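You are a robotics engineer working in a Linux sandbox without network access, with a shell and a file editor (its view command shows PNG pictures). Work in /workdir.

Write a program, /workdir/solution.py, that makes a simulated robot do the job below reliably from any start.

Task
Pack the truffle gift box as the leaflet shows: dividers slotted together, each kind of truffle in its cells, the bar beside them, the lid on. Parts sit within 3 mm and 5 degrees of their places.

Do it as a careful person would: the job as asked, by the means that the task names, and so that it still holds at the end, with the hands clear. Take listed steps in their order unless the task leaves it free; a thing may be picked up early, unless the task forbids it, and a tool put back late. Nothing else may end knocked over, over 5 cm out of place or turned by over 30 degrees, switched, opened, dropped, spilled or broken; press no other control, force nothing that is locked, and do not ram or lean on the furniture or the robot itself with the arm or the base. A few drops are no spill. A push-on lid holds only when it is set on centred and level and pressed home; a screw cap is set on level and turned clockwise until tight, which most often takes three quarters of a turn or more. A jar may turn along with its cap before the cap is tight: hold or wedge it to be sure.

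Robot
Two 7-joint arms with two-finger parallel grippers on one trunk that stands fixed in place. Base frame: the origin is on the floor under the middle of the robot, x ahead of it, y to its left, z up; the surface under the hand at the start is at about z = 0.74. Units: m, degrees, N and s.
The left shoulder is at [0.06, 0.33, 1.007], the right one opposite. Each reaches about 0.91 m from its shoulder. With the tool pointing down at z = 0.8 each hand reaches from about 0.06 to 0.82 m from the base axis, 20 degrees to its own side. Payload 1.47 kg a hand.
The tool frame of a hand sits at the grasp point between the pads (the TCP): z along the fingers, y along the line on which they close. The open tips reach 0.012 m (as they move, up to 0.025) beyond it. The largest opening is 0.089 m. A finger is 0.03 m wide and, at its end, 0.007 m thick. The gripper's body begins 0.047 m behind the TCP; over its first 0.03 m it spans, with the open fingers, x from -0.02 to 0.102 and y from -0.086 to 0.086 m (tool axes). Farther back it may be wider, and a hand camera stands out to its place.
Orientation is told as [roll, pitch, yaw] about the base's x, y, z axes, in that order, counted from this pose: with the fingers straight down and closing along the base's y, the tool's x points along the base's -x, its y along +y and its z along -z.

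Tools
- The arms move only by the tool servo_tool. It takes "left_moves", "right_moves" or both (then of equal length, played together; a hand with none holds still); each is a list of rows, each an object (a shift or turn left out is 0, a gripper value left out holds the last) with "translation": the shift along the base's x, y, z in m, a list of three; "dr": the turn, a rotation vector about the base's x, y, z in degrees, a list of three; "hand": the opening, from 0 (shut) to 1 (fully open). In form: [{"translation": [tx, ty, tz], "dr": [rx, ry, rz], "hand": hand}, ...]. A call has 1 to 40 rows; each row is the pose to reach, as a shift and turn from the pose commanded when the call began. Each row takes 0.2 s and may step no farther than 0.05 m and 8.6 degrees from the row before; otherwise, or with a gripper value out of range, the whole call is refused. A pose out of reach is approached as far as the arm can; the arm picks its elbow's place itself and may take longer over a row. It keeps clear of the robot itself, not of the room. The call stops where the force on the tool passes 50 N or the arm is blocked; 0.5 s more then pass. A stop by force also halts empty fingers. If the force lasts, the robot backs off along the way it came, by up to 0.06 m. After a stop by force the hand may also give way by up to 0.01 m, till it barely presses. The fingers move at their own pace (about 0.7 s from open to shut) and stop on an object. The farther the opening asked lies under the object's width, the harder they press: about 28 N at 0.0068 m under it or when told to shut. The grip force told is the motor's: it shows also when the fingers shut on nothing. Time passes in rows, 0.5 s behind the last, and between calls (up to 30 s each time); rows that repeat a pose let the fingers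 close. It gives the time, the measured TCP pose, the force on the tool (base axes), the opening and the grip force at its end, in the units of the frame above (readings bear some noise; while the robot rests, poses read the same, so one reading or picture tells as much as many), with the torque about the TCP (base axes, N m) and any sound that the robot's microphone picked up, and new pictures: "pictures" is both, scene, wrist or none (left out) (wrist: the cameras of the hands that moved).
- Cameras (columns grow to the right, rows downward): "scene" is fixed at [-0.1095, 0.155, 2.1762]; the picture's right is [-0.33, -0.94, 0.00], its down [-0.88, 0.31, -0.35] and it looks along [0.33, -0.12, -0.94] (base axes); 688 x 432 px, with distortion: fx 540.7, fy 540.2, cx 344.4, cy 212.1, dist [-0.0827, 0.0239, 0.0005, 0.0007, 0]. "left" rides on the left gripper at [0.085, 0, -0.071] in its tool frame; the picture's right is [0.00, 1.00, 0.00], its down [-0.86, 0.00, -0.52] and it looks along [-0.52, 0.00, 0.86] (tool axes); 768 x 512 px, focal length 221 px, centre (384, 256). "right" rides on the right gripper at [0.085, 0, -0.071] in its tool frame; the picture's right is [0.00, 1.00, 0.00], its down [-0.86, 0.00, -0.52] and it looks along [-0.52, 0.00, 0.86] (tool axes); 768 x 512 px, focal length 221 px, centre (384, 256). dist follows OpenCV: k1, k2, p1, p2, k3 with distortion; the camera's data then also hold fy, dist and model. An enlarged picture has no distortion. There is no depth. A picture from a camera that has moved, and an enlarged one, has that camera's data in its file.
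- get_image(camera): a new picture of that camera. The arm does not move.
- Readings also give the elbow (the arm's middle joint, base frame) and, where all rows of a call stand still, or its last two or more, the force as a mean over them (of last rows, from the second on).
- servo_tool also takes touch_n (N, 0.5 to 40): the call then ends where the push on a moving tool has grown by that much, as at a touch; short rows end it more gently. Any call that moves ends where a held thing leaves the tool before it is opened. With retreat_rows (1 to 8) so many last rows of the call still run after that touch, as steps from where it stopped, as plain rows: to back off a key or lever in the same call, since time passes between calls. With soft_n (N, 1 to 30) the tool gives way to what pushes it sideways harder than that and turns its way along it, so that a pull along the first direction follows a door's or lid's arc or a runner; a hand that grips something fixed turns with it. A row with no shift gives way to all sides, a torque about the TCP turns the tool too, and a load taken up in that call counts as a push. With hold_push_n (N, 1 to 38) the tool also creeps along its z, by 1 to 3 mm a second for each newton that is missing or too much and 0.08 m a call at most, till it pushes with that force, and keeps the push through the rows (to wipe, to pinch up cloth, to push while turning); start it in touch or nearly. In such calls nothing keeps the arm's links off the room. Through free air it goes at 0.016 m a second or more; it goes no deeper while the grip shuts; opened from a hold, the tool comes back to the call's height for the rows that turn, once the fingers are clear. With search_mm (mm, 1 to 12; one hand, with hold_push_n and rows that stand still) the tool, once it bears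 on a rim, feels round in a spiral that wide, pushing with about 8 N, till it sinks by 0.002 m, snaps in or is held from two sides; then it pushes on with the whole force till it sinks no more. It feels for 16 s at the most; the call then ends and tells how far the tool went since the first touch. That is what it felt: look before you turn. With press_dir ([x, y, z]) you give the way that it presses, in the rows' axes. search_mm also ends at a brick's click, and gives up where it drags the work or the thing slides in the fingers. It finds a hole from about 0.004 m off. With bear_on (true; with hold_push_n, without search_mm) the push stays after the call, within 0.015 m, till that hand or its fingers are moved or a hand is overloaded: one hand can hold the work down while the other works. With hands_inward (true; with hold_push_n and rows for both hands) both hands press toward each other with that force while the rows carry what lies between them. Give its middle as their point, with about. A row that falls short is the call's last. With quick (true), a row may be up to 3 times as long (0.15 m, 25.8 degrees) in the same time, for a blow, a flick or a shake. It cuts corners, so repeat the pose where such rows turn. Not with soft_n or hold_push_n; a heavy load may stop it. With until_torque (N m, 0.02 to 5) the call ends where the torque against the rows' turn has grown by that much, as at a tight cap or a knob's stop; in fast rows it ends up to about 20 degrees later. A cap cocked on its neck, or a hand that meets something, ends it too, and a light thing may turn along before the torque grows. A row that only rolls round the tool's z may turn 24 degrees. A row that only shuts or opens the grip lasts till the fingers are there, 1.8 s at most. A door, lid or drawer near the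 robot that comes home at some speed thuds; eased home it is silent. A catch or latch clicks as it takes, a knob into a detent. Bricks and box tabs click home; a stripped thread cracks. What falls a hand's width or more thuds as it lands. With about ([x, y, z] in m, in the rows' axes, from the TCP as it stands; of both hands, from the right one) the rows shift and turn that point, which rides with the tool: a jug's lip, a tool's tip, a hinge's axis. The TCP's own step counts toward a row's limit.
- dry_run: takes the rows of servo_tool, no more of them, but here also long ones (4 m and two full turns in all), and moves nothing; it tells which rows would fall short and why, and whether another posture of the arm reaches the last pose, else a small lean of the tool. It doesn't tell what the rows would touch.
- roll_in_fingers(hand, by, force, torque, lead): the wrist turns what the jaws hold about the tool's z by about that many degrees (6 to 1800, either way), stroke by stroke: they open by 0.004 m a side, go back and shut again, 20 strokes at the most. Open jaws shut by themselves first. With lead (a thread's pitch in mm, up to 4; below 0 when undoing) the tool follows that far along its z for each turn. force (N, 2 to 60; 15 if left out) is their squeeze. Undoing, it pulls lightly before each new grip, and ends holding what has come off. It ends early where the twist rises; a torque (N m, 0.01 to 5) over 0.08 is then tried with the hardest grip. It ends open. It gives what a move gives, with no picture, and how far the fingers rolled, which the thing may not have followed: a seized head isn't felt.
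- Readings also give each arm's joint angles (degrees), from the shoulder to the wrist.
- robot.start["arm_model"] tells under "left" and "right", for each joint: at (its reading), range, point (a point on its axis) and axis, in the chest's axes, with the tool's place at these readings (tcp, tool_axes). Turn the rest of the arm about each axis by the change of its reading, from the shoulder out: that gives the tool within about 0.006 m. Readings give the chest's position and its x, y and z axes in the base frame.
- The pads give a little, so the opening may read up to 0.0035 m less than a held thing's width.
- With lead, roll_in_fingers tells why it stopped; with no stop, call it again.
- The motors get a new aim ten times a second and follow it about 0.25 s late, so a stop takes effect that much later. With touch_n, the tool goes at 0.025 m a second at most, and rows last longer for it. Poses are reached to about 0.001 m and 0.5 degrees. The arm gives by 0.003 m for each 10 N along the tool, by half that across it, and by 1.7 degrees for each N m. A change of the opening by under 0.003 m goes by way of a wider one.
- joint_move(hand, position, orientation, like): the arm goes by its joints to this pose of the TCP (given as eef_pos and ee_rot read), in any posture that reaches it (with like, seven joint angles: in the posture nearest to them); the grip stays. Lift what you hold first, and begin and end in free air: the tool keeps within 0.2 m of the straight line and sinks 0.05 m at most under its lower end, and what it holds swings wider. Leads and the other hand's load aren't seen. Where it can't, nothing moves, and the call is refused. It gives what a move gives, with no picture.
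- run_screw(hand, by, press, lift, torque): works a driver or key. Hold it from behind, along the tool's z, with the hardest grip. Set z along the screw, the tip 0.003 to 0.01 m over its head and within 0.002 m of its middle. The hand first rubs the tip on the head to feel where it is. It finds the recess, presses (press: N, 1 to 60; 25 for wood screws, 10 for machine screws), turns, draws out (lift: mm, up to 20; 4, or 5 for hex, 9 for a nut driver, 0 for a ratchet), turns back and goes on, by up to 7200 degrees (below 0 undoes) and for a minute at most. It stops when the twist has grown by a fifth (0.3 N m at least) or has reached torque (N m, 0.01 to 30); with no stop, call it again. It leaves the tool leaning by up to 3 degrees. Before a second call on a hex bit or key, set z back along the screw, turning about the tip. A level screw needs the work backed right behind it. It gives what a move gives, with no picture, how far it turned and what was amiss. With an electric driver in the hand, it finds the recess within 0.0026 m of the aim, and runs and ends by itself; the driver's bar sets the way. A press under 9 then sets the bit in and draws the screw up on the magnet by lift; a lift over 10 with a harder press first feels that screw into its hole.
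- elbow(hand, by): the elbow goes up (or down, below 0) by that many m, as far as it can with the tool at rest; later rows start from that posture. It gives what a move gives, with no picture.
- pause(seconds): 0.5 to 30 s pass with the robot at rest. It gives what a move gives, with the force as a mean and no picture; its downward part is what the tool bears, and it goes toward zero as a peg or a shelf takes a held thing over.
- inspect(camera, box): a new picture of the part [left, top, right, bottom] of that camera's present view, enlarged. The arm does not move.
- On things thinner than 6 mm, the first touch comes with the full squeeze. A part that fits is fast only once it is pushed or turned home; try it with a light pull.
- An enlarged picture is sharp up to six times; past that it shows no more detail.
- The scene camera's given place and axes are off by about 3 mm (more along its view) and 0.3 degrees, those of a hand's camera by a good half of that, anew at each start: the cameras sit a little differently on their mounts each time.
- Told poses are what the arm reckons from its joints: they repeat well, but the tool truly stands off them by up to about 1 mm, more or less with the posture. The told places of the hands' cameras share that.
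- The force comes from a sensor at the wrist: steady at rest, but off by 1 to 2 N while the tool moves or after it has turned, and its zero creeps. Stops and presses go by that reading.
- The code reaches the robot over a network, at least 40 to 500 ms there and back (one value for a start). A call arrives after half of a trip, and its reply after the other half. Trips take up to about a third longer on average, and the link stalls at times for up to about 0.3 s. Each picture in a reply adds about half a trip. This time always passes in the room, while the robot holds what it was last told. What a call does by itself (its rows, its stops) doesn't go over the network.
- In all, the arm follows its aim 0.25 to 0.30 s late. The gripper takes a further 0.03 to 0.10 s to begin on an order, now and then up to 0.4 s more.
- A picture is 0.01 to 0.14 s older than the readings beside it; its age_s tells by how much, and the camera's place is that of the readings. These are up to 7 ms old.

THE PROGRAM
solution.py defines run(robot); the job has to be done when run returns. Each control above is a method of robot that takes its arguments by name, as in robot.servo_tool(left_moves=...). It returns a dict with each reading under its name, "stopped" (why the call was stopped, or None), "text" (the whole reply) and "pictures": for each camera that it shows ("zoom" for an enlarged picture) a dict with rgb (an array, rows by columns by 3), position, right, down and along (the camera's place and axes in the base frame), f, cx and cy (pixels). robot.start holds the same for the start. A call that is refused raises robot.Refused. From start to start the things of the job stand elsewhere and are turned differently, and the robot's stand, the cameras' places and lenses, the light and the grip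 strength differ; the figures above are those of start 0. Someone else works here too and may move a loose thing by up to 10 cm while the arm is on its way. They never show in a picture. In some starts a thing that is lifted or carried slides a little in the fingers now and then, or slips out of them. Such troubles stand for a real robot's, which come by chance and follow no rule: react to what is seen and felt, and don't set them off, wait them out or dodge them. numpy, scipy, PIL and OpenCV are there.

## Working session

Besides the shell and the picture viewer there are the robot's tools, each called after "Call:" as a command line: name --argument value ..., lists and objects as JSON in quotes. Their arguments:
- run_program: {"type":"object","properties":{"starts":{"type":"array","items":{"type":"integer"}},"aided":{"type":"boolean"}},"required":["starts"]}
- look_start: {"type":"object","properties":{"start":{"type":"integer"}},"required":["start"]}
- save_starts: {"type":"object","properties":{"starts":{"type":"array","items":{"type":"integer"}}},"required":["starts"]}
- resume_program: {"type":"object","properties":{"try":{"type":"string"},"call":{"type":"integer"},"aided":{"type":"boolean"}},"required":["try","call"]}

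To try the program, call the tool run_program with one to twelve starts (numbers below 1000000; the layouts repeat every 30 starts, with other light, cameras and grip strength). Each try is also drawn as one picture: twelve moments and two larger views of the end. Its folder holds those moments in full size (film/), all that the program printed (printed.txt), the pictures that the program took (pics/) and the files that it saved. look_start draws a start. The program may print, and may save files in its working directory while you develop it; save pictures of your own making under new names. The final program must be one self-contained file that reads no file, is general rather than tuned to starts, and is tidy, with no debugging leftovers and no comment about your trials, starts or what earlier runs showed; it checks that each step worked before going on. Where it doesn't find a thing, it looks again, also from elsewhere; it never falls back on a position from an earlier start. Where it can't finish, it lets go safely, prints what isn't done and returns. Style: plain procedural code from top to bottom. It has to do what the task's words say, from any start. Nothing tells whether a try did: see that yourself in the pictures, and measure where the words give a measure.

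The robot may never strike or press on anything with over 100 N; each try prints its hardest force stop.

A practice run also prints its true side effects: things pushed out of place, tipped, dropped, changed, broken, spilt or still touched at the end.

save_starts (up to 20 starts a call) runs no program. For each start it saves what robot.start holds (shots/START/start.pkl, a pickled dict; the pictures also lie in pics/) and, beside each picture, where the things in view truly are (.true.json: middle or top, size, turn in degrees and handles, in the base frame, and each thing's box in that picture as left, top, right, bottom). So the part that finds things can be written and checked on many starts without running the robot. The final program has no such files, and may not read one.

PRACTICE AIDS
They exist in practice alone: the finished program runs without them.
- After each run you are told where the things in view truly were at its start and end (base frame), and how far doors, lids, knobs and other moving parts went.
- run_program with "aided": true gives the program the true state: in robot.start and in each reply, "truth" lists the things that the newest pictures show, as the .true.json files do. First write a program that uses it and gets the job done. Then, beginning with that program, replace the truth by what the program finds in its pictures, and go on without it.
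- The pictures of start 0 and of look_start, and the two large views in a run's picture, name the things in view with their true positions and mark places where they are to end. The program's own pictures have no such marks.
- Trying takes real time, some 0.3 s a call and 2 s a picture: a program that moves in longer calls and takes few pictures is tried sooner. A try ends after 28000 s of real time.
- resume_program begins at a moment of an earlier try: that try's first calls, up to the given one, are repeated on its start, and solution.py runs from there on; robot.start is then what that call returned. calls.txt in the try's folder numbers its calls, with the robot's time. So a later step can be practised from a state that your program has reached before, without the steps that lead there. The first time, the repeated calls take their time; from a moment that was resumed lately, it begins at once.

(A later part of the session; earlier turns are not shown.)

Call:
run_program --starts '[4,11,22,2,8,10,14,26]' --aided true

```text
start 4: the program ran to its end; ended at 1255 s after 683 calls; force stops 0; side effects: none; picture: runs/023_start4/film.png
truly, at the start (base frame, m): gift box middle [0.431, 0.003, 0.753], turned -86.0 degrees; short card divider middle [0.544, 0.358, 0.755], turned -81.0 degrees; short card divider middle [0.577, 0.363, 0.755], turned -81.0 degrees; short card divider middle [0.61, 0.368, 0.755], turned -81.0 degrees; short card divider middle [0.642, 0.373, 0.755], turned -81.0 degrees; long card divider middle [0.675, 0.377, 0.755], turned -81.0 degrees; long card divider middle [0.708, 0.382, 0.755], turned -81.0 degrees; cocoa truffle middle [0.336, -0.194, 0.762], turned -125.0 degrees; cocoa truffle middle [0.434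, -0.168, 0.762], turned 90.0 degrees; cocoa truffle middle [0.484, -0.183, 0.762], turned -92.0 degrees; coconut truffle middle [0.282, -0.278, 0.756], turned 129.0 degrees; coconut truffle middle [0.418, -0.245, 0.762], turned -92.0 degrees; coconut truffle middle [0.48, -0.235, 0.762], turned 36.0 degrees; pistachio truffle middle [0.295, -0.341, 0.756], turned -80.0 degrees; pistachio truffle middle [0.416, -0.309, 0.762], turned -92.0 degrees; pistachio truffle middle [0.484, -0.351, 0.762], turned -136.0 degrees
truly, at the end (base frame, m): gift box middle [0.433, 0.0, 0.753], turned -86.0 degrees; short card divider middle [0.428, 0.066, 0.755], turned -176.0 degrees; short card divider middle [0.432, 0.017, 0.755], turned -176.0 degrees; short card divider middle [0.435, -0.031, 0.755], turned -176.0 degrees; short card divider middle [0.439, -0.08, 0.755], turned -176.0 degrees; long card divider middle [0.457, 0.013, 0.755], turned -86.0 degrees; long card divider middle [0.408, 0.01, 0.755], turned -86.0 degrees; cocoa truffle middle [0.385, -0.011, 0.761], turned -109.0 degrees; cocoa truffle middle [0.43, 0.042, 0.761], turned 109.0 degrees; cocoa truffle middle [0.475, 0.094, 0.761], turned -71.0 degrees; coconut truffle middle [0.433, -0.006, 0.761], turned 160.0 degrees; coconut truffle middle [0.478, 0.045, 0.761], turned -74.0 degrees; coconut truffle middle [0.388, -0.06, 0.761], turned 48.0 degrees; pistachio truffle middle [0.377, 0.088, 0.761], turned 11.0 degrees; pistachio truffle middle [0.482, -0.004, 0.761], turned -73.0 degrees; pistachio truffle middle [0.437, -0.057, 0.761], turned -123.0 degrees
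319   STOP stopped in row 5 (right hand): the held thing left the tool;
319 DROPPED truffle (479.6 -234.6 775.5 | -0.4 0.3 0.0)
319 > seek_missing truffle
The box is packed and closed.

start 11: the program ran to its end; ended at 621 s after 449 calls; force stops 0; side effects: none; picture: runs/023_start11/film.png
truly, at the start (base frame, m): gift box middle [0.433, 0.165, 0.753], turned -90.0 degrees; short card divider middle [0.549, 0.503, 0.755], turned -91.0 degrees; short card divider middle [0.582, 0.502, 0.755], turned -91.0 degrees; short card divider middle [0.615, 0.502, 0.755], turned -91.0 degrees; short card divider middle [0.648, 0.502, 0.755], turned -91.0 degrees; long card divider middle [0.681, 0.501, 0.755], turned -91.0 degrees; long card divider middle [0.714, 0.501, 0.755], turned -91.0 degrees; cocoa truffle middle [0.275, -0.034, 0.756], turned -177.0 degrees; cocoa truffle middle [0.409, 0.021, 0.756], turned -16.0 degrees; cocoa truffle middle [0.469, -0.039, 0.762], turned -90.0 degrees; coconut truffle middle [0.333, -0.086, 0.762], turned 30.0 degrees; coconut truffle middle [0.395, -0.109, 0.762], turned -40.0 degrees; coconut truffle middle [0.469, -0.103, 0.762], turned -90.0 degrees; pistachio truffle middle [0.28, -0.189, 0.756], turned -142.0 degrees; pistachio truffle middle [0.411, -0.183, 0.762], turned 48.0 degrees; pistachio truffle middle [0.469, -0.167, 0.762], turned -90.0 degrees
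truly, at the end (base frame, m): gift box middle [0.435, 0.163, 0.753], turned -90.0 degrees; short card divider middle [0.435, 0.23, 0.755], turned 0.0 degrees; short card divider middle [0.435, 0.181, 0.755], turned 180.0 degrees; short card divider middle [0.435, 0.132, 0.755], turned 180.0 degrees; short card divider middle [0.435, 0.083, 0.755], turned 180.0 degrees; long card divider middle [0.46, 0.175, 0.755], turned -90.0 degrees; long card divider middle [0.411, 0.175, 0.755], turned -90.0 degrees; cocoa truffle middle [0.434, 0.205, 0.761], turned -146.0 degrees; cocoa truffle middle [0.409, 0.021, 0.756], turned -16.0 degrees; cocoa truffle middle [0.485, 0.254, 0.761], turned -45.0 degrees; coconut truffle middle [0.333, -0.086, 0.762], turned 30.0 degrees; coconut truffle middle [0.395, -0.109, 0.762], turned -40.0 degrees; coconut truffle middle [0.469, -0.103, 0.762], turned -90.0 degrees; pistachio truffle middle [0.28, -0.189, 0.756], turned -142.0 degrees; pistachio truffle middle [0.411, -0.183, 0.762], turned 48.0 degrees; pistachio truffle middle [0.469, -0.167, 0.762], turned -90.0 degrees
Stopped: no cocoa truffle can be picked up. Not done: the truffles, the bar, the lid

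start 22: the program ran to its end; ended at 606 s after 452 calls; force stops 0; side effects: none; picture: runs/023_start22/film.png
truly, at the start (base frame, m): gift box middle [0.553, 0.037, 0.753], turned -99.0 degrees; short card divider middle [0.683, 0.37, 0.755], turned -88.0 degrees; short card divider middle [0.716, 0.371, 0.755], turned -88.0 degrees; short card divider middle [0.749, 0.372, 0.755], turned -88.0 degrees; short card divider middle [0.782, 0.374, 0.755], turned -88.0 degrees; long card divider middle [0.815, 0.374, 0.755], turned -88.0 degrees; long card divider middle [0.848, 0.376, 0.755], turned -88.0 degrees; cocoa truffle middle [0.474, -0.14, 0.759], turned 151.0 degrees; cocoa truffle middle [0.555, -0.189, 0.762], turned -90.0 degrees; cocoa truffle middle [0.686, -0.195, 0.756], turned -93.0 degrees; coconut truffle middle [0.491, -0.253, 0.762], turned -90.0 degrees; coconut truffle middle [0.555, -0.253, 0.762], turned -90.0 degrees; coconut truffle middle [0.619, -0.253, 0.762], turned -90.0 degrees; pistachio truffle middle [0.443, -0.309, 0.759], turned 45.0 degrees; pistachio truffle middle [0.555, -0.317, 0.762], turned -90.0 degrees; pistachio truffle middle [0.678, -0.338, 0.756], turned -76.0 degrees
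truly, at the end (base frame, m): gift box middle [0.555, 0.037, 0.753], turned -100.0 degrees; short card divider middle [0.566, 0.102, 0.755], turned 171.0 degrees; short card divider middle [0.558, 0.054, 0.755], turned 171.0 degrees; short card divider middle [0.549, 0.006, 0.755], turned 170.0 degrees; short card divider middle [0.541, -0.042, 0.755], turned 170.0 degrees; long card divider middle [0.581, 0.045, 0.755], turned -100.0 degrees; long card divider middle [0.533, 0.053, 0.755], turned -100.0 degrees; cocoa truffle middle [0.562, 0.078, 0.761], turned 157.0 degrees; cocoa truffle middle [0.618, 0.118, 0.761], turned -76.0 degrees; cocoa truffle middle [0.552, -0.191, 0.763], turned -117.0 degrees; coconut truffle middle [0.491, -0.253, 0.762], turned -90.0 degrees; coconut truffle middle [0.555, -0.253, 0.762], turned -90.0 degrees; coconut truffle middle [0.619, -0.253, 0.762], turned -90.0 degrees; pistachio truffle middle [0.443, -0.309, 0.759], turned 45.0 degrees; pistachio truffle middle [0.618, -0.324, 0.762], turned -87.0 degrees; pistachio truffle middle [0.678, -0.338, 0.756], turned -76.0 degrees
268 > stand_up right truffle
Stopped: no cocoa truffle can be picked up. Not done: the truffles, the bar, the lid

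start 2: the program ran to its end; ended at 520 s after 316 calls; force stops 0; side effects: none; picture: runs/023_start2/film.png
truly, at the start (base frame, m): gift box middle [0.489, 0.024, 0.753], turned -84.0 degrees; short card divider middle [0.606, 0.364, 0.755], turned -86.0 degrees; short card divider middle [0.639, 0.366, 0.755], turned -86.0 degrees; short card divider middle [0.672, 0.369, 0.755], turned -86.0 degrees; short card divider middle [0.705, 0.371, 0.755], turned -86.0 degrees; long card divider middle [0.738, 0.373, 0.755], turned -86.0 degrees; long card divider middle [0.771, 0.375, 0.755], turned -86.0 degrees; cocoa truffle middle [0.376, -0.222, 0.756], turned 86.0 degrees; cocoa truffle middle [0.505, -0.189, 0.762], turned -90.0 degrees; cocoa truffle middle [0.561, -0.129, 0.756], turned -23.0 degrees; coconut truffle middle [0.441, -0.253, 0.762], turned -90.0 degrees; coconut truffle middle [0.505, -0.253, 0.762], turned -90.0 degrees; coconut truffle middle [0.569, -0.253, 0.762], turned -90.0 degrees; pistachio truffle middle [0.41, -0.329, 0.762], turned -27.0 degrees; pistachio truffle middle [0.505, -0.317, 0.762], turned -90.0 degrees; pistachio truffle middle [0.661, -0.283, 0.756], turned -59.0 degrees
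truly, at the end (base frame, m): gift box middle [0.496, 0.021, 0.753], turned -84.0 degrees; short card divider middle [0.489, 0.087, 0.755], turned -174.0 degrees; short card divider middle [0.494, 0.038, 0.755], turned -174.0 degrees; short card divider middle [0.498, -0.011, 0.755], turned -174.0 degrees; short card divider middle [0.697, 0.372, 0.752], turned -86.0 degrees; long card divider middle [0.742, 0.372, 0.755], turned -87.0 degrees; long card divider middle [0.775, 0.375, 0.755], turned -86.0 degrees; cocoa truffle middle [0.376, -0.222, 0.756], turned 86.0 degrees; cocoa truffle middle [0.505, -0.189, 0.762], turned -90.0 degrees; cocoa truffle middle [0.561, -0.129, 0.756], turned -23.0 degrees; coconut truffle middle [0.441, -0.253, 0.762], turned -90.0 degrees; coconut truffle middle [0.505, -0.253, 0.762], turned -90.0 degrees; coconut truffle middle [0.569, -0.253, 0.762], turned -90.0 degrees; pistachio truffle middle [0.41, -0.329, 0.762], turned -27.0 degrees; pistachio truffle middle [0.505, -0.317, 0.762], turned -90.0 degrees; pistachio truffle middle [0.661, -0.283, 0.756], turned -59.0 degrees
72   STOP stopped in row 7 (left hand): the held thing left the tool; 
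72 DROPPED divider (606.3 364.3 759.1 | 0.1 -0.1 -85.8)
The divider slipped out of the fingers.
72 > find_fallen left divider j [5, 26, -9, 110, 6, 44, 87]
203   STOP stopped in row 7 (left hand): the held thing left the tool; 
203 DROPPED divider (692.0 330.7 798.0 | -0.2 -0.5 -101.9)
The divider slipped out of the fingers.
203 > find_fallen left divider j [27, 36, -31, 85, 20, 64, -110]
222 > find_fallen left divider j [7, 51, -30, 61, 24, 74, -78]
237 > find_fallen left divider j [9, 16, -24, 112, 8, 53, -121]
252 > find_fallen left divider j [3, 49, -23, 62, 18, 72, -75]
267 > find_fallen left divider j [3, 49, -23, 62, 18, 72, -75]
282 > find_fallen left divider j [-1, 15, -13, 113, 4, 53, -118]
297 > find_fallen left divider j [-2, 48, -14, 62, 11, 72, -72]
Stopped: the divider cannot be brought to its place. Not done: the short dividers, the long dividers, the truffles, the bar, the lid

start 8: the program ran to its end; ended at 1106 s after 756 calls; force stops 0; side effects: none; picture: runs/023_start8/film.png
truly, at the start (base frame, m): gift box middle [0.46, 0.193, 0.753], turned -81.0 degrees; short card divider middle [0.587, 0.564, 0.755], turned -101.0 degrees; short card divider middle [0.619, 0.557, 0.755], turned -101.0 degrees; short card divider middle [0.652, 0.551, 0.755], turned -101.0 degrees; short card divider middle [0.684, 0.544, 0.755], turned -101.0 degrees; long card divider middle [0.716, 0.537, 0.755], turned -101.0 degrees; long card divider middle [0.749, 0.531, 0.755], turned -101.0 degrees; cocoa truffle middle [0.363, 0.004, 0.762], turned -122.0 degrees; cocoa truffle middle [0.431, -0.03, 0.762], turned -88.0 degrees; cocoa truffle middle [0.521, -0.006, 0.762], turned -102.0 degrees; coconut truffle middle [0.344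, -0.073, 0.762], turned -169.0 degrees; coconut truffle middle [0.434, -0.094, 0.762], turned -88.0 degrees; coconut truffle middle [0.557, -0.09, 0.756], turned 92.0 degrees; pistachio truffle middle [0.343, -0.132, 0.762], turned -10.0 degrees; pistachio truffle middle [0.389, -0.154, 0.762], turned 1.0 degrees; pistachio truffle middle [0.5, -0.155, 0.762], turned -88.0 degrees
truly, at the end (base frame, m): gift box middle [0.462, 0.193, 0.753], turned -81.0 degrees; short card divider middle [0.451, 0.259, 0.755], turned 9.0 degrees; short card divider middle [0.46, 0.21, 0.755], turned -171.0 degrees; short card divider middle [0.468, 0.162, 0.755], turned -170.0 degrees; short card divider middle [0.476, 0.114, 0.755], turned -171.0 degrees; long card divider middle [0.485, 0.209, 0.755], turned -80.0 degrees; long card divider middle [0.437, 0.201, 0.755], turned -81.0 degrees; cocoa truffle middle [0.414, 0.178, 0.761], turned -95.0 degrees; cocoa truffle middle [0.495, 0.29, 0.761], turned -60.0 degrees; cocoa truffle middle [0.455, 0.235, 0.761], turned -58.0 degrees; coconut truffle middle [0.463, 0.186, 0.761], turned -139.0 degrees; coconut truffle middle [0.503, 0.242, 0.761], turned -36.0 degrees; coconut truffle middle [0.423, 0.13, 0.761], turned 139.0 degrees; pistachio truffle middle [0.399, 0.275, 0.761], turned 34.0 degrees; pistachio truffle middle [0.513, 0.194, 0.761], turned 47.0 degrees; pistachio truffle middle [0.471, 0.137, 0.761], turned -42.0 degrees
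361 > stand_up right truffle
519   STOP stopped in row 10 (right hand): the held thing left the tool
519 DROPPED truffle (426.1 -193.1 794.8 | 1.6 -0.5 -16.2)
519 > seek_missing truffle
538 > seek_missing truffle
683   STOP stopped in row 10 (right hand): the held thing left the tool
683 DROPPED bar (633.7 -82.3 837.8 | 0.2 -0.2 171.4)
The bar slipped out of the fingers.
683 > find_fallen right bar j [22, 28, 8, 77, -4, 75, -141]
The box is packed and closed.

start 10: the program ran to its end; ended at 1281 s after 822 calls; force stops 0; side effects: none; picture: runs/023_start10/film.png
truly, at the start (base frame, m): gift box middle [0.402, 0.019, 0.753], turned -109.0 degrees; short card divider middle [0.494, 0.372, 0.755], turned -92.0 degrees; short card divider middle [0.527, 0.371, 0.755], turned -92.0 degrees; short card divider middle [0.56, 0.37, 0.755], turned -92.0 degrees; short card divider middle [0.593, 0.369, 0.755], turned -92.0 degrees; long card divider middle [0.625, 0.367, 0.755], turned -92.0 degrees; long card divider middle [0.658, 0.365, 0.755], turned -92.0 degrees; cocoa truffle middle [0.282, -0.172, 0.756], turned -122.0 degrees; cocoa truffle middle [0.4, -0.179, 0.762], turned -142.0 degrees; cocoa truffle middle [0.472, -0.211, 0.762], turned -90.0 degrees; coconut truffle middle [0.344, -0.275, 0.762], turned -90.0 degrees; coconut truffle middle [0.408, -0.275, 0.762], turned -90.0 degrees; coconut truffle middle [0.472, -0.275, 0.762], turned -90.0 degrees; pistachio truffle middle [0.282, -0.274, 0.756], turned -177.0 degrees; pistachio truffle middle [0.422, -0.353, 0.762], turned -72.0 degrees; pistachio truffle middle [0.55, -0.348, 0.756], turned -169.0 degrees
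truly, at the end (base frame, m): gift box middle [0.404, 0.017, 0.753], turned -109.0 degrees; short card divider middle [0.427, 0.08, 0.755], turned 161.0 degrees; short card divider middle [0.41, 0.034, 0.755], turned 161.0 degrees; short card divider middle [0.394, -0.012, 0.755], turned 161.0 degrees; short card divider middle [0.377, -0.059, 0.755], turned 161.0 degrees; long card divider middle [0.432, 0.021, 0.755], turned -110.0 degrees; long card divider middle [0.385, 0.036, 0.755], turned -110.0 degrees; cocoa truffle middle [0.355, 0.027, 0.761], turned -124.0 degrees; cocoa truffle middle [0.418, 0.057, 0.761], turned -142.0 degrees; cocoa truffle middle [0.48, 0.087, 0.761], turned -95.0 degrees; coconut truffle middle [0.339, -0.019, 0.761], turned -94.0 degrees; coconut truffle middle [0.465, 0.04, 0.761], turned -74.0 degrees; coconut truffle middle [0.402, 0.01, 0.761], turned -74.0 degrees; pistachio truffle middle [0.449, -0.007, 0.761], turned -179.0 degrees; pistachio truffle middle [0.386, -0.035, 0.761], turned -61.0 degrees; pistachio truffle middle [0.387, 0.119, 0.761], turned -63.0 degrees
416 > seek_missing truffle
516 > stand_up right truffle
535 > stand_up right truffle
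665 > seek_missing truffle
The box is packed and closed.

start 14: the program ran to its end; ended at 143 s after 81 calls; force stops 0; side effects: none; picture: runs/023_start14/film.png
truly, at the start (base frame, m): gift box middle [0.389, 0.056, 0.753], turned 98.0 degrees; short card divider middle [0.518, 0.392, 0.755], turned -83.0 degrees; short card divider middle [0.551, 0.396, 0.755], turned -83.0 degrees; short card divider middle [0.583, 0.4, 0.755], turned -83.0 degrees; short card divider middle [0.616, 0.404, 0.755], turned -83.0 degrees; long card divider middle [0.649, 0.408, 0.755], turned -83.0 degrees; long card divider middle [0.682, 0.412, 0.755], turned -83.0 degrees; cocoa truffle middle [0.286, -0.156, 0.756], turned -70.0 degrees; cocoa truffle middle [0.411, -0.13, 0.762], turned 9.0 degrees; cocoa truffle middle [0.497, -0.15, 0.762], turned 39.0 degrees; coconut truffle middle [0.298, -0.227, 0.759], turned 105.0 degrees; coconut truffle middle [0.38, -0.208, 0.762], turned 143.0 degrees; coconut truffle middle [0.448, -0.214, 0.762], turned 172.0 degrees; pistachio truffle middle [0.277, -0.307, 0.756], turned -48.0 degrees; pistachio truffle middle [0.393, -0.271, 0.762], turned -102.0 degrees; pistachio truffle middle [0.558, -0.304, 0.756], turned -67.0 degrees
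truly, at the end (base frame, m): gift box middle [0.389, 0.056, 0.753], turned 98.0 degrees; short card divider middle [0.518, 0.393, 0.759], turned -83.0 degrees; short card divider middle [0.551, 0.396, 0.755], turned -83.0 degrees; short card divider middle [0.583, 0.4, 0.755], turned -83.0 degrees; short card divider middle [0.616, 0.404, 0.755], turned -83.0 degrees; long card divider middle [0.649, 0.408, 0.755], turned -83.0 degrees; long card divider middle [0.682, 0.412, 0.755], turned -83.0 degrees; cocoa truffle middle [0.411, -0.13, 0.762], turned 9.0 degrees; cocoa truffle middle [0.497, -0.15, 0.762], turned 39.0 degrees; coconut truffle middle [0.298, -0.227, 0.759], turned 105.0 degrees; coconut truffle middle [0.38, -0.208, 0.762], turned 143.0 degrees; coconut truffle middle [0.448, -0.214, 0.762], turned 172.0 degrees; pistachio truffle middle [0.277, -0.307, 0.756], turned -48.0 degrees; pistachio truffle middle [0.393, -0.271, 0.762], turned -102.0 degrees; pistachio truffle middle [0.558, -0.304, 0.756], turned -67.0 degrees; raspberry truffle middle [0.361, -0.353, 0.762], turned -28.0 degrees
75 DROPPED divider (518.0 391.1 759.9 | -0.0 -0.0 -83.1)
The divider slipped out of the fingers.
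75 > find_fallen left divider j [-10, 13, 3, 130, -1, 38, 90]
77   STOP stopped in row 1 (left hand): the held thing left the tool; 
Stopped: the right hand finds no way back. Not done: the short dividers, the long dividers, the truffles, the bar, the lid

start 26: the program ran to its end; ended at 155 s after 87 calls; force stops 0; side effects: none; picture: runs/023_start26/film.png
truly, at the start (base frame, m): gift box middle [0.476, 0.082, 0.753], turned -86.0 degrees; short card divider middle [0.567, 0.448, 0.755], turned -107.0 degrees; short card divider middle [0.599, 0.438, 0.755], turned -107.0 degrees; short card divider middle [0.63, 0.428, 0.755], turned -107.0 degrees; short card divider middle [0.662, 0.419, 0.755], turned -107.0 degrees; long card divider middle [0.693, 0.408, 0.755], turned -107.0 degrees; long card divider middle [0.725, 0.398, 0.755], turned -107.0 degrees; cocoa truffle middle [0.41, -0.127, 0.762], turned -93.0 degrees; cocoa truffle middle [0.469, -0.122, 0.762], turned 57.0 degrees; cocoa truffle middle [0.536, -0.114, 0.762], turned 10.0 degrees; coconut truffle middle [0.328, -0.175, 0.756], turned -83.0 degrees; coconut truffle middle [0.466, -0.209, 0.762], turned 89.0 degrees; coconut truffle middle [0.535, -0.197, 0.762], turned -93.0 degrees; pistachio truffle middle [0.324, -0.232, 0.756], turned -135.0 degrees; pistachio truffle middle [0.457, -0.264, 0.762], turned 164.0 degrees; pistachio truffle middle [0.548, -0.257, 0.762], turned -89.0 degrees
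truly, at the end (base frame, m): gift box middle [0.476, 0.082, 0.753], turned -86.0 degrees; short card divider middle [0.381, 0.47, 0.789], turned 90.0 degrees; short card divider middle [0.599, 0.438, 0.755], turned -107.0 degrees; short card divider middle [0.631, 0.428, 0.755], turned -107.0 degrees; short card divider middle [0.662, 0.418, 0.755], turned -107.0 degrees; long card divider middle [0.693, 0.408, 0.755], turned -107.0 degrees; long card divider middle [0.725, 0.398, 0.755], turned -107.0 degrees; cocoa truffle middle [0.41, -0.127, 0.762], turned -93.0 degrees; cocoa truffle middle [0.469, -0.122, 0.762], turned 57.0 degrees; cocoa truffle middle [0.536, -0.114, 0.762], turned 10.0 degrees; coconut truffle middle [0.328, -0.175, 0.756], turned -83.0 degrees; coconut truffle middle [0.466, -0.209, 0.762], turned 89.0 degrees; coconut truffle middle [0.535, -0.197, 0.762], turned -93.0 degrees; pistachio truffle middle [0.324, -0.232, 0.756], turned -135.0 degrees; pistachio truffle middle [0.457, -0.264, 0.762], turned 164.0 degrees; pistachio truffle middle [0.548, -0.257, 0.762], turned -89.0 degrees
Stopped: it found no way there; nothing moved. Not done: the short dividers, the long dividers, the truffles, the bar, the lid
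```

```bash
cd /workdir && ls && ls parts drv tools runs | head -120 && wc -l parts/*
```

```text
__pycache__
build.sh
drv
parts
parts_v21
pics
runs
shots
solution.py
start0
tools
view
drv:
dev.py
e1.py
e2.py
e3.py
e4.py
e5.py
e6.py
e7.py
e8.py

parts:
10_base.py
15_parts.py
20_motion.py
25_routes.py
30_vision.py
32_edges.py
34_truffles.py
36_fallen.py
40_looking.py
45_handling.py
47_mending.py
50_job.py
52_dividers.py
54_truffles.py
56_bar_lid.py
60_run.py

runs:
002_start1
004_start0
005_start0
006_start0
007_start0
008_start0
009_start0
009_start1
009_start2
009_start3
009_start4
009_start5
009_start6
009_start7
009_start8
009_start9
010_start10
010_start11
010_start12
010_start13
010_start14
010_start15
010_start16
010_start17
010_start18
010_start19
011_start20
011_start21
011_start22
011_start23
011_start24
011_start25
011_start26
011_start27
011_start28
011_start29
012_start0
013_start0
014_start0
015_start0
016_start0
017_start0
018_start0
019_start0
019_start1
019_start2
019_start3
019_start4
020_start4
021_start1
021_start10
021_start2
021_start3
021_start4
021_start5
021_start6
021_start7
021_start8
021_start9
022_start11
022_start22
022_start4
022_start5
022_start7
023_start10
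023_start11
023_start14
023_start2
023_start22
023_start26
023_start4
023_start8

tools:
ba_box.py
ba_gen.py
base.py
dev.py
fit0.py
grip_geo.py
leaf30.py
lying.py
montage.py
pic.py
see.py
shares.py
t_ball.py
t_cell.py
t_coco.py
t_find.py
   79 parts/10_base.py
  127 parts/15_parts.py
  134 parts/20_motion.py
  101 parts/25_routes.py
  148 parts/30_vision.py
  103 parts/32_edges.py
   89 parts/34_truffles.py
   59 parts/36_fallen.py
  114 parts/40_looking.py
  162 parts/45_handling.py
  146 parts/47_mending.py
   77 parts/50_job.py
   59 parts/52_dividers.py
  267 parts/54_truffles.py
   83 parts/56_bar_lid.py
   34 parts/60_run.py
 1782 total
```

```bash
cd /workdir && cat parts/10_base* parts/15_parts* parts/20_motion* parts/25_routes*
```

```text
import itertools
from types import SimpleNamespace

import cv2
import numpy as np
from scipy.spatial.transform import Rotation

inv = np.linalg.inv
norm = np.linalg.norm
state = SimpleNamespace()


class Stuck(Exception):
    """The job cannot go on."""


class Dropped(Exception):
    """A held thing has left the fingers, somewhere on the way from where it was taken."""


# ---------------------------------------------------------------- poses

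DOWN = np.diag([-1.0, 1.0, -1.0])
UP = np.array([0.0, 0.0, 1.0])


def pose(axes=np.eye(3), place=(0, 0, 0)):
    result = np.eye(4)
    result[:3, :3] = axes
    result[:3, 3] = place
    return result


def shift(x=0.0, y=0.0, z=0.0):
    return pose(place=(x, y, z))


def turn(axis, degrees):
    return pose(Rotation.from_euler(axis, degrees, degrees=True).as_matrix())


def twist(step):
    return pose(Rotation.from_rotvec(step[3:]).as_matrix(), step[:3])


def apply(frame, points):
    return np.asarray(points) @ frame[:3, :3].T + frame[:3, 3]


def unit(vector):
    return vector / (norm(vector, axis=-1, keepdims=True) + 1e-12)


def wrap(degrees, period=360):
    return (degrees + period / 2) % period - period / 2


def heading(vector):
    return np.degrees(np.arctan2(vector[1], vector[0]))


def tilt_of(axis):
    return np.degrees(np.arccos(np.clip(axis[..., 2], -1, 1)))


def lean_to(axis):
    """The shortest turn that takes the vertical to this axis, as a rotation vector."""
    return unit(np.cross(UP, axis)) * np.radians(tilt_of(axis))[..., None]


def difference(a, b):
    """Distance in metres and angle in degrees between two poses."""
    angle = Rotation.from_matrix(a[:3, :3].T @ b[:3, :3]).magnitude()
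    return norm(a[:3, 3] - b[:3, 3]), np.degrees(angle)


def tool_at(place, yaw, pitch=0.0):
    """A tool pose with the fingers down; a positive pitch raises the camera's side."""
    return shift(*place) @ turn('z', yaw) @ turn('y', pitch) @ pose(DOWN)


# ---------------------------------------------------------------- the parts

TABLE = 0.74
NEUTRAL, PURPLE, GOLD, ORANGE, CUP, COCOA, COCONUT, PISTACHIO, RASPBERRY, WOOD, HIDDEN = range(11)
KINDS = {COCOA: 'cocoa', COCONUT: 'coconut', PISTACHIO: 'pistachio', RASPBERRY: 'raspberry'}

# Each colour as log(red/green), log(blue/green) and log brightness against white, then their spreads.
COLOURS = np.array([[0.00, 0.01, -0.30, 0.025, 0.026, 0.70],
                    [0.37, 0.28, -0.90, 0.090, 0.070, 0.50],
                    [0.19, -0.40, -0.70, 0.070, 0.090, 0.50],
                    [0.55, -0.66, -0.55, 0.090, 0.170, 0.50],
                    [0.19, -0.07, -1.50, 0.065, 0.050, 0.35],
                    [0.33, -0.16, -1.10, 0.040, 0.045, 0.35],
                    [0.03, -0.04, -0.20, 0.016, 0.019, 0.45],
                    [-0.14, -0.60, -0.70, 0.060, 0.130, 0.45],
                    [0.68, 0.22, -0.65, 0.090, 0.070, 0.45],
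                    [0.23, -0.34, -0.75, 0.030, 0.060, 0.40]], np.float32)
GOLD_HUE = 28
SHADE = np.float32([0.04, -0.075, 0])  # how white things warm as their log brightness falls by one

# The box's frame lies on the table under its middle, with x toward the orange strip.
FLOOR = 0.005
WALL_TOP = 0.027
DIVIDER_HEIGHT = 0.020
SHORT_PLACES = [-0.0665, -0.0175, 0.0315, 0.0805]
LONG_PLACES = [0.0245, -0.0245]
LONG_MIDDLE = -0.0125
BAR_PLACE = 0.1025
COLUMNS = [-0.091, -0.042, 0.007, 0.056]
ROWS = [0.049, 0.0, -0.049]
PATTERN = [[COCOA, COCONUT, PISTACHIO, RASPBERRY],
           [RASPBERRY, COCOA, COCONUT, PISTACHIO],
           [PISTACHIO, RASPBERRY, COCOA, COCONUT]]

# A truffle's frame lies in the middle of its ball, with z from the cup to the top.
BALL = 0.016
CUP_RIM = (0.0167, -0.0035)
CUP_FOOT = (0.013, -0.017)


def block(x, y, z, colour):
    """A cuboid; x and y are ranges in millimetres, or half widths about zero."""
    ranges = [r if isinstance(r, tuple) else (-r, r) for r in (x, y, z)]
    return [end / 1000 for r in ranges for end in sorted(r)] + [colour]


def ring(inner, outer, z, colour, corners=True):
    """Four cuboids round a rectangle."""
    span = outer if corners else inner
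    return ([block(span[0], (s * inner[1], s * outer[1]), z, colour) for s in (-1, 1)]
            + [block((s * inner[0], s * outer[0]), span[1], z, colour) for s in (-1, 1)])


BOX = ([block(122.75, 80.9, (0.5, 5), PURPLE), block((93, 112), 60, (4, 5.2), ORANGE)]
       + ring((114, 72), (117, 75), (5, 25.4), GOLD, corners=False)
       + ring((114, 72), (115.2, 73.2), (25.4, 27), GOLD, corners=False)
       + [block((1000 * x - 7, 1000 * x + 7), (66 * s, 72 * s), (5, 24), HIDDEN)
          for x in SHORT_PLACES for s in (-1, 1)])
LID = (ring((118.2, 76.25), (121.2, 79.25), (0, 37), PURPLE)
       + ring((105.9, 65.9), (121.2, 79.25), (37, 38.5), PURPLE)
       + [block(6, 79.6, (38.3, 38.8), GOLD), block(18, 18, (38.5, 57), HIDDEN)]
       + [block(7, (79 * s, 80 * s), (0, 38), HIDDEN) for s in (-1, 1)])
SHORT = [block(71, 1.5, (0, 20), GOLD)]
LONG = [block(100.5, 1.5, (0, 20), GOLD)]
BAR = [block(60, 9.5, (0, 27), ORANGE)]
RACK_PITCH = 0.033
RACK = [block(60, 95, (0, 5), WOOD)] + [block((45 * s, 55 * s), (y - 6, y + 6), (5, 15), WOOD)
                                        for s in (-1, 1) for y in 1000 * RACK_PITCH * np.arange(-2.5, 3)]
LEAFLET = [block((0, 150), 212, (0, 303), HIDDEN)]
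LEAFLET_LEAN = 30
WALL = [block((0, 200), 1500, (0, 1000), HIDDEN)]
WALL_BEHIND_LEAFLET = 0.203
TRUFFLE = [block(16.5, 16.5, (-17, 15), HIDDEN)]


def thing(name, frame, blocks, **more):
    return SimpleNamespace(name=name, frame=frame, blocks=list(blocks), **more)


def named(name):
    return [item for item in state.things if item.name == name]


def forget(item):
    state.things = [other for other in state.things if other is not item]


def corners_of(blocks):
    return np.array([corner for b in blocks for corner in itertools.product(b[0:2], b[2:4], b[4:6])])


def moved_blocks(frame, blocks):
    """The cuboids of a part that sits squarely at this frame in another."""
    result = []
    for b in blocks:
        corners = apply(frame, corners_of([b]))
        middle, half = corners.mean(0), np.round(abs(frame[:3, :3])) @ np.subtract(b[1:6:2], b[0:6:2]) / 2
        result.append(list(np.column_stack([middle - half, middle + half]).ravel()) + [b[6]])
    return result


def rack_slot(index):
    return shift(0, (index - 2.5) * RACK_PITCH, FLOOR)


def racked(indices):
    return [b for i in indices for b in moved_blocks(rack_slot(i), SHORT if i < 4 else LONG)]


def tip_depth(opening):
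    """How far the finger tips reach beyond the tool's point."""
    return 0.0249 - 2.5 * (opening - 0.017) ** 2


def gripper_blocks(opening):
    tip, half = 1000 * tip_depth(opening), 500 * opening
    blocks = [block((-24, 30), 52, (-100, -47), HIDDEN), block(45, 50, (-280, -100), HIDDEN),
              block((-56, -30), 18, (-121, -79), HIDDEN), block((71, 108), 17, (-98, -62), HIDDEN),
              block((30, 80), 8, (-125, -85), HIDDEN)]
    for s in (-1, 1):
        blocks += [block(16, (s * half, s * (half + 6.6)), (tip - 9, tip), HIDDEN),
                   block(16, (s * half, s * (half + 13.5)), (tip - 42, tip - 9), HIDDEN),
                   block(14, (s * half, s * (half + 28)), (-47, tip - 42), HIDDEN),
                   block(8, (s * half, s * (53 + 0.76 * half)), (-62, tip - 58), HIDDEN)]
    return blocks


# ---------------------------------------------------------------- moving the arms

HANDS = ('left', 'right')
OTHER = {'left': 'right', 'right': 'left'}
SHOULDER = {'left': np.array([0.06, 0.33, 1.007]), 'right': np.array([0.06, -0.33, 1.007])}
FULL_OPENING = 0.0888
FINGER_ROOM = 0.011


def reading(hand, name):
    return np.array(state.reply[f'{hand}_{name}'])


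def width(hand):
    return float(reading(hand, 'width'))


def tool(hand):
    axes = Rotation.from_euler('xyz', reading(hand, 'ee_rot'), degrees=True).as_matrix()
    return pose(axes @ DOWN, reading(hand, 'eef_pos'))


def gripper(hand):
    return thing('hand', tool(hand), gripper_blocks(width(hand)))


def bearing(hand, place):
    return heading(place - SHOULDER[hand])


def yaw_and_lean(frame):
    lean = lean_to(-frame[:3, 2])
    upright = Rotation.from_rotvec(-lean).as_matrix() @ frame[:3, :3] @ DOWN
    return heading(upright[:, 0]), lean


def wrist_angle(hand, frame):
    """The tool's yaw counted from one stop of the last joint; the other stop is near 360."""
    return (yaw_and_lean(frame)[0] - bearing(hand, frame[:3, 3])) % 360


def within_reach(hand, frame):
    along = frame[:3, 2]
    arm = frame[:3, 3] - 0.247 * along - SHOULDER[hand]
    stretch = np.hypot(arm @ along, norm(np.cross(arm, along)) - 0.076)
    return 0.12 < stretch < 0.64 and frame[0, 3] > 0.22 and 25 < wrist_angle(hand, frame) < 335


def effort(hand, start, goal):
    """How much turning, in degrees, the way between two tool poses takes."""
    leaning = np.degrees(norm(yaw_and_lean(goal)[1] - yaw_and_lean(start)[1]))
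    return abs(wrist_angle(hand, goal) - wrist_angle(hand, start)) + leaning


def path(hand, start, goal, step):
    """Poses along the straight line, turning the way that keeps the last joint off its stops."""
    lean0, lean1 = yaw_and_lean(start)[1], yaw_and_lean(goal)[1]
    wrist0, wrist1 = wrist_angle(hand, start), wrist_angle(hand, goal)
    swing = wrap(bearing(hand, goal[:3, 3]) - bearing(hand, start[:3, 3]))
    turning = np.hypot(wrist1 - wrist0 + swing, np.degrees(norm(lean1 - lean0)))
    count = int(max(norm(goal[:3, 3] - start[:3, 3]) / step, turning / 7.5)) + 1
    poses = []
    for part in np.arange(1, count + 1) / count:
        axes = Rotation.from_rotvec(lean0 + part * (lean1 - lean0)).as_matrix()
        yaw = yaw_and_lean(start)[0] + part * (wrist1 - wrist0 + swing)
        poses.append(pose(axes, start[:3, 3] + part * (goal[:3, 3] - start[:3, 3])) @ tool_at((0, 0, 0), yaw))
    return poses


def rows_for(hand, poses):
    start, rows, last = state.aim[hand], [], np.zeros(3)
    for p in poses:
        turned = Rotation.from_matrix(p[:3, :3] @ start[:3, :3].T).as_rotvec(degrees=True)
        last = min(turned, turned - 360 * unit(turned), key=lambda option: norm(option - last))
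        rows.append({'translation': (p[:3, 3] - start[:3, 3]).tolist(), 'dr': last.tolist()})
    return rows


def servo(hand, poses, opening=None, **options):
    """Plays the poses and keeps track of the commanded one; True if the last was reached."""
    rows, start, aim = rows_for(hand, poses), state.aim[hand][:3, 3], poses[-1].copy()
    if opening is not None:
        for row in rows:
            row['hand'] = float(np.clip(opening / FULL_OPENING, 0, 1))
    state.reply = state.robot.servo_tool(**{hand + '_moves': rows}, **options)
    now = tool(hand)
    if state.reply['stopped']:
        line = unit(aim[:3, 3] - start)
        aim[:3, 3] = start + line * (line @ (now[:3, 3] - start))
    elif norm(aim[:3, 3] - start) > 0.1:
        aim[:3, 3] += 0.25 * (now[:3, 3] - aim[:3, 3])
    distance, angle = difference(now, aim)
    on_course = distance < 0.004 and angle < 2.5
    state.aim[hand] = aim if on_course else now
    for holder, held in state.held.items():
        if held:
            held.frame = tool(holder) @ held.grip
            if reading(holder, 'grip_force') < 1.5 or width(holder) < 0.001:
                state.held[holder] = None
                held.frame[:3, 3] = (held.frame[:3, 3] + held.taken_at) / 2
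                raise Dropped(held)
    return on_course and not state.reply['stopped']


def play(hand, poses, opening=None, **options):
    poses = poses + poses[-1:]
    return all(servo(hand, poses[first:first + 36], opening, **options) for first in range(0, len(poses), 36))


def move(hand, goal, step=0.015, **options):
    return play(hand, path(hand, state.aim[hand], goal, step), **options)


def set_fingers(hand, opening):
    servo(hand, [state.aim[hand]] * 2, opening)
    return width(hand)


def can_follow(hand, poses):
    rows = rows_for(hand, poses)[::-1][::1 + len(poses) // 30][::-1]
    return 'every row is in reach' in state.robot.dry_run(**{hand + '_moves': rows})['text']


def take_posture(hand, goal):
    """Goes to a pose in free air with the elbow up, in the plane of the arm."""
    joint = wrist_angle(hand, goal) - 180
    swing = bearing(hand, goal[:3, 3])
    like = [-swing, -15, 0, 110, 0, 80, joint] if hand == 'left' else [swing, -15, 0, 110, 0, 80, -joint]
    angles = Rotation.from_matrix(goal[:3, :3] @ DOWN).as_euler('xyz', degrees=True)
    state.reply = state.robot.joint_move(hand=hand, position=goal[:3, 3].tolist(),
                                         orientation=angles.tolist(), like=[float(j) for j in like])
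    state.aim[hand] = tool(hand)


# ---------------------------------------------------------------- keeping clear of things

def surface_points(blocks):
    points = []
    for b in blocks:
        sizes = np.subtract(b[1:6:2], b[0:6:2])
        counts = (sizes / max(0.006, 0.4 * sizes.min())).astype(int) + 2
        grid = np.indices(counts).reshape(3, -1).T / (counts - 1)
        points.append(b[0:6:2] + sizes * grid[(grid % 1 == 0).any(1)])
    return np.vstack(points)


def outline_of(hand, opening=None):
    """Points on the gripper, in the tool's frame."""
    return surface_points(gripper_blocks(width(hand) if opening is None else opening))


def laden_outline(hand, opening):
    """Points on the gripper, at the wider of its present opening and this one, and on what it holds."""
    points, held = outline_of(hand, max(width(hand), opening or 0)), state.held[hand]
    return np.vstack([points, apply(held.grip, surface_points(held.blocks))]) if held else points


def obstacles(hand, but=()):
    things = [item for item in state.things if all(item is not other for other in (state.held[hand], *but))]
    return things + [gripper(OTHER[hand])]


def clearance(frame, outline, things, floor=TABLE):
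    """The least gap, up to 0.05 m, between an outline at this pose and the things or the floor."""
    points = apply(frame, outline)
    gap = min(0.05, points[:, 2].min() - floor)
    for item in things:
        local, extent = apply(inv(item.frame), points), np.array(item.blocks)
        low, high = extent[:, 0:6:2], extent[:, 1:6:2]
        local = local[((local > low.min(0) - max(gap, 0)) & (local < high.max(0) + max(gap, 0))).all(1)]
        if len(local) and item.name == 'truffle':
            gap = min(gap, norm(local, axis=1).min() - CUP_RIM[0])
        elif len(local):
            beyond = np.maximum(low - local[:, None], local[:, None] - high)
            extra = 0.03 if item.name == 'hand' else 0
            gap = min(gap, (norm(np.maximum(beyond, 0), axis=2) + np.minimum(beyond.max(2), 0)).min() - extra)
    return gap


def routes(hand, start, goal):
    """Ways between two tool poses: straight, then higher and farther back toward the robot."""
    yield path(hand, start, goal, 0.035)
    for back, lift in itertools.product((0, 0.06, 0.13, 0.2, 0.3), (0, 0.03, 0.07, 0.15, 0.25)):
        corners = [start.copy(), goal.copy()]
        for corner in corners:
            corner[0, 3] = min(corner[0, 3], max(0.28, start[0, 3] - back, goal[0, 3] - back))
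            corner[2, 3] = max(start[2, 3], goal[2, 3]) + lift
        if all(within_reach(hand, corner) for corner in corners):
            stops = [start] + corners + [goal]
            yield [p for a, b in zip(stops, stops[1:]) for p in path(hand, a, b, 0.035)]


def room_at(frame, outline, things):
    """The gap to the things, and the height over anything that may have been moved since it was seen."""
    return np.array([clearance(frame, outline, things), apply(frame, outline)[:, 2].min() - TABLE - 0.045])


def follow_route(hand, goal, opening=None, then=()):
    """Goes to a pose by a clear way; False if there is none. The poses in `then` must be in reach from there."""
    start, things = state.aim[hand], obstacles(hand)
    outline, opening = laden_outline(hand, opening), None if state.held[hand] else opening
    ends = [(end[:3, 3], room_at(end, outline, things)) for end in (start, goal)]
    refusals = 0
    for margin, poses in itertools.product((0.02, 0.004), routes(hand, start, goal)):
        near_ends = [[room - 0.0015 + 0.25 * max(0, norm(p[:3, 3] - end) - 0.012) for end, room in ends] for p in poses]
        needed = np.minimum(margin, np.min(near_ends, 1))
        if all((room_at(p, outline, things) > need).all() for p, need in zip(poses, needed)):
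            if can_follow(hand, poses + list(then)):
                return play(hand, poses, opening)
            refusals += 1
            if refusals == 3:
                break
    return False


def untwist(hand):
    """Brings the hand to the parking place, unturned if it cannot turn, and gives the arm its plain posture there."""
    if not follow_route(hand, PARKING[hand]):
        start = state.aim[hand]
        way = np.linspace(0, 1, 30)[:, None] * (PARKING[hand][:3, 3] - start[:3, 3] - 0.12 * UP)
        play(hand, [shift(z=z) @ start for z in np.linspace(0, 0.12, 6)] + [shift(*step + 0.12 * UP) @ start for step in way])
    if state.aim[hand][2, 3] > TABLE + 0.3:
        take_posture(hand, PARKING[hand])


def travel(hand, goal, opening=None, then=()):
    """Follows a route, after untwisting the arm if its upper part has wound up or its wrist has flipped."""
    if state.watching == hand:
        state.watching = None
    joints = reading(hand, 'joint angles')
    if abs(joints[2]) > 75 or abs(joints[4]) > 100 or joints[5] < 0:
        untwist(hand)
    return follow_route(hand, goal, opening, then)
```

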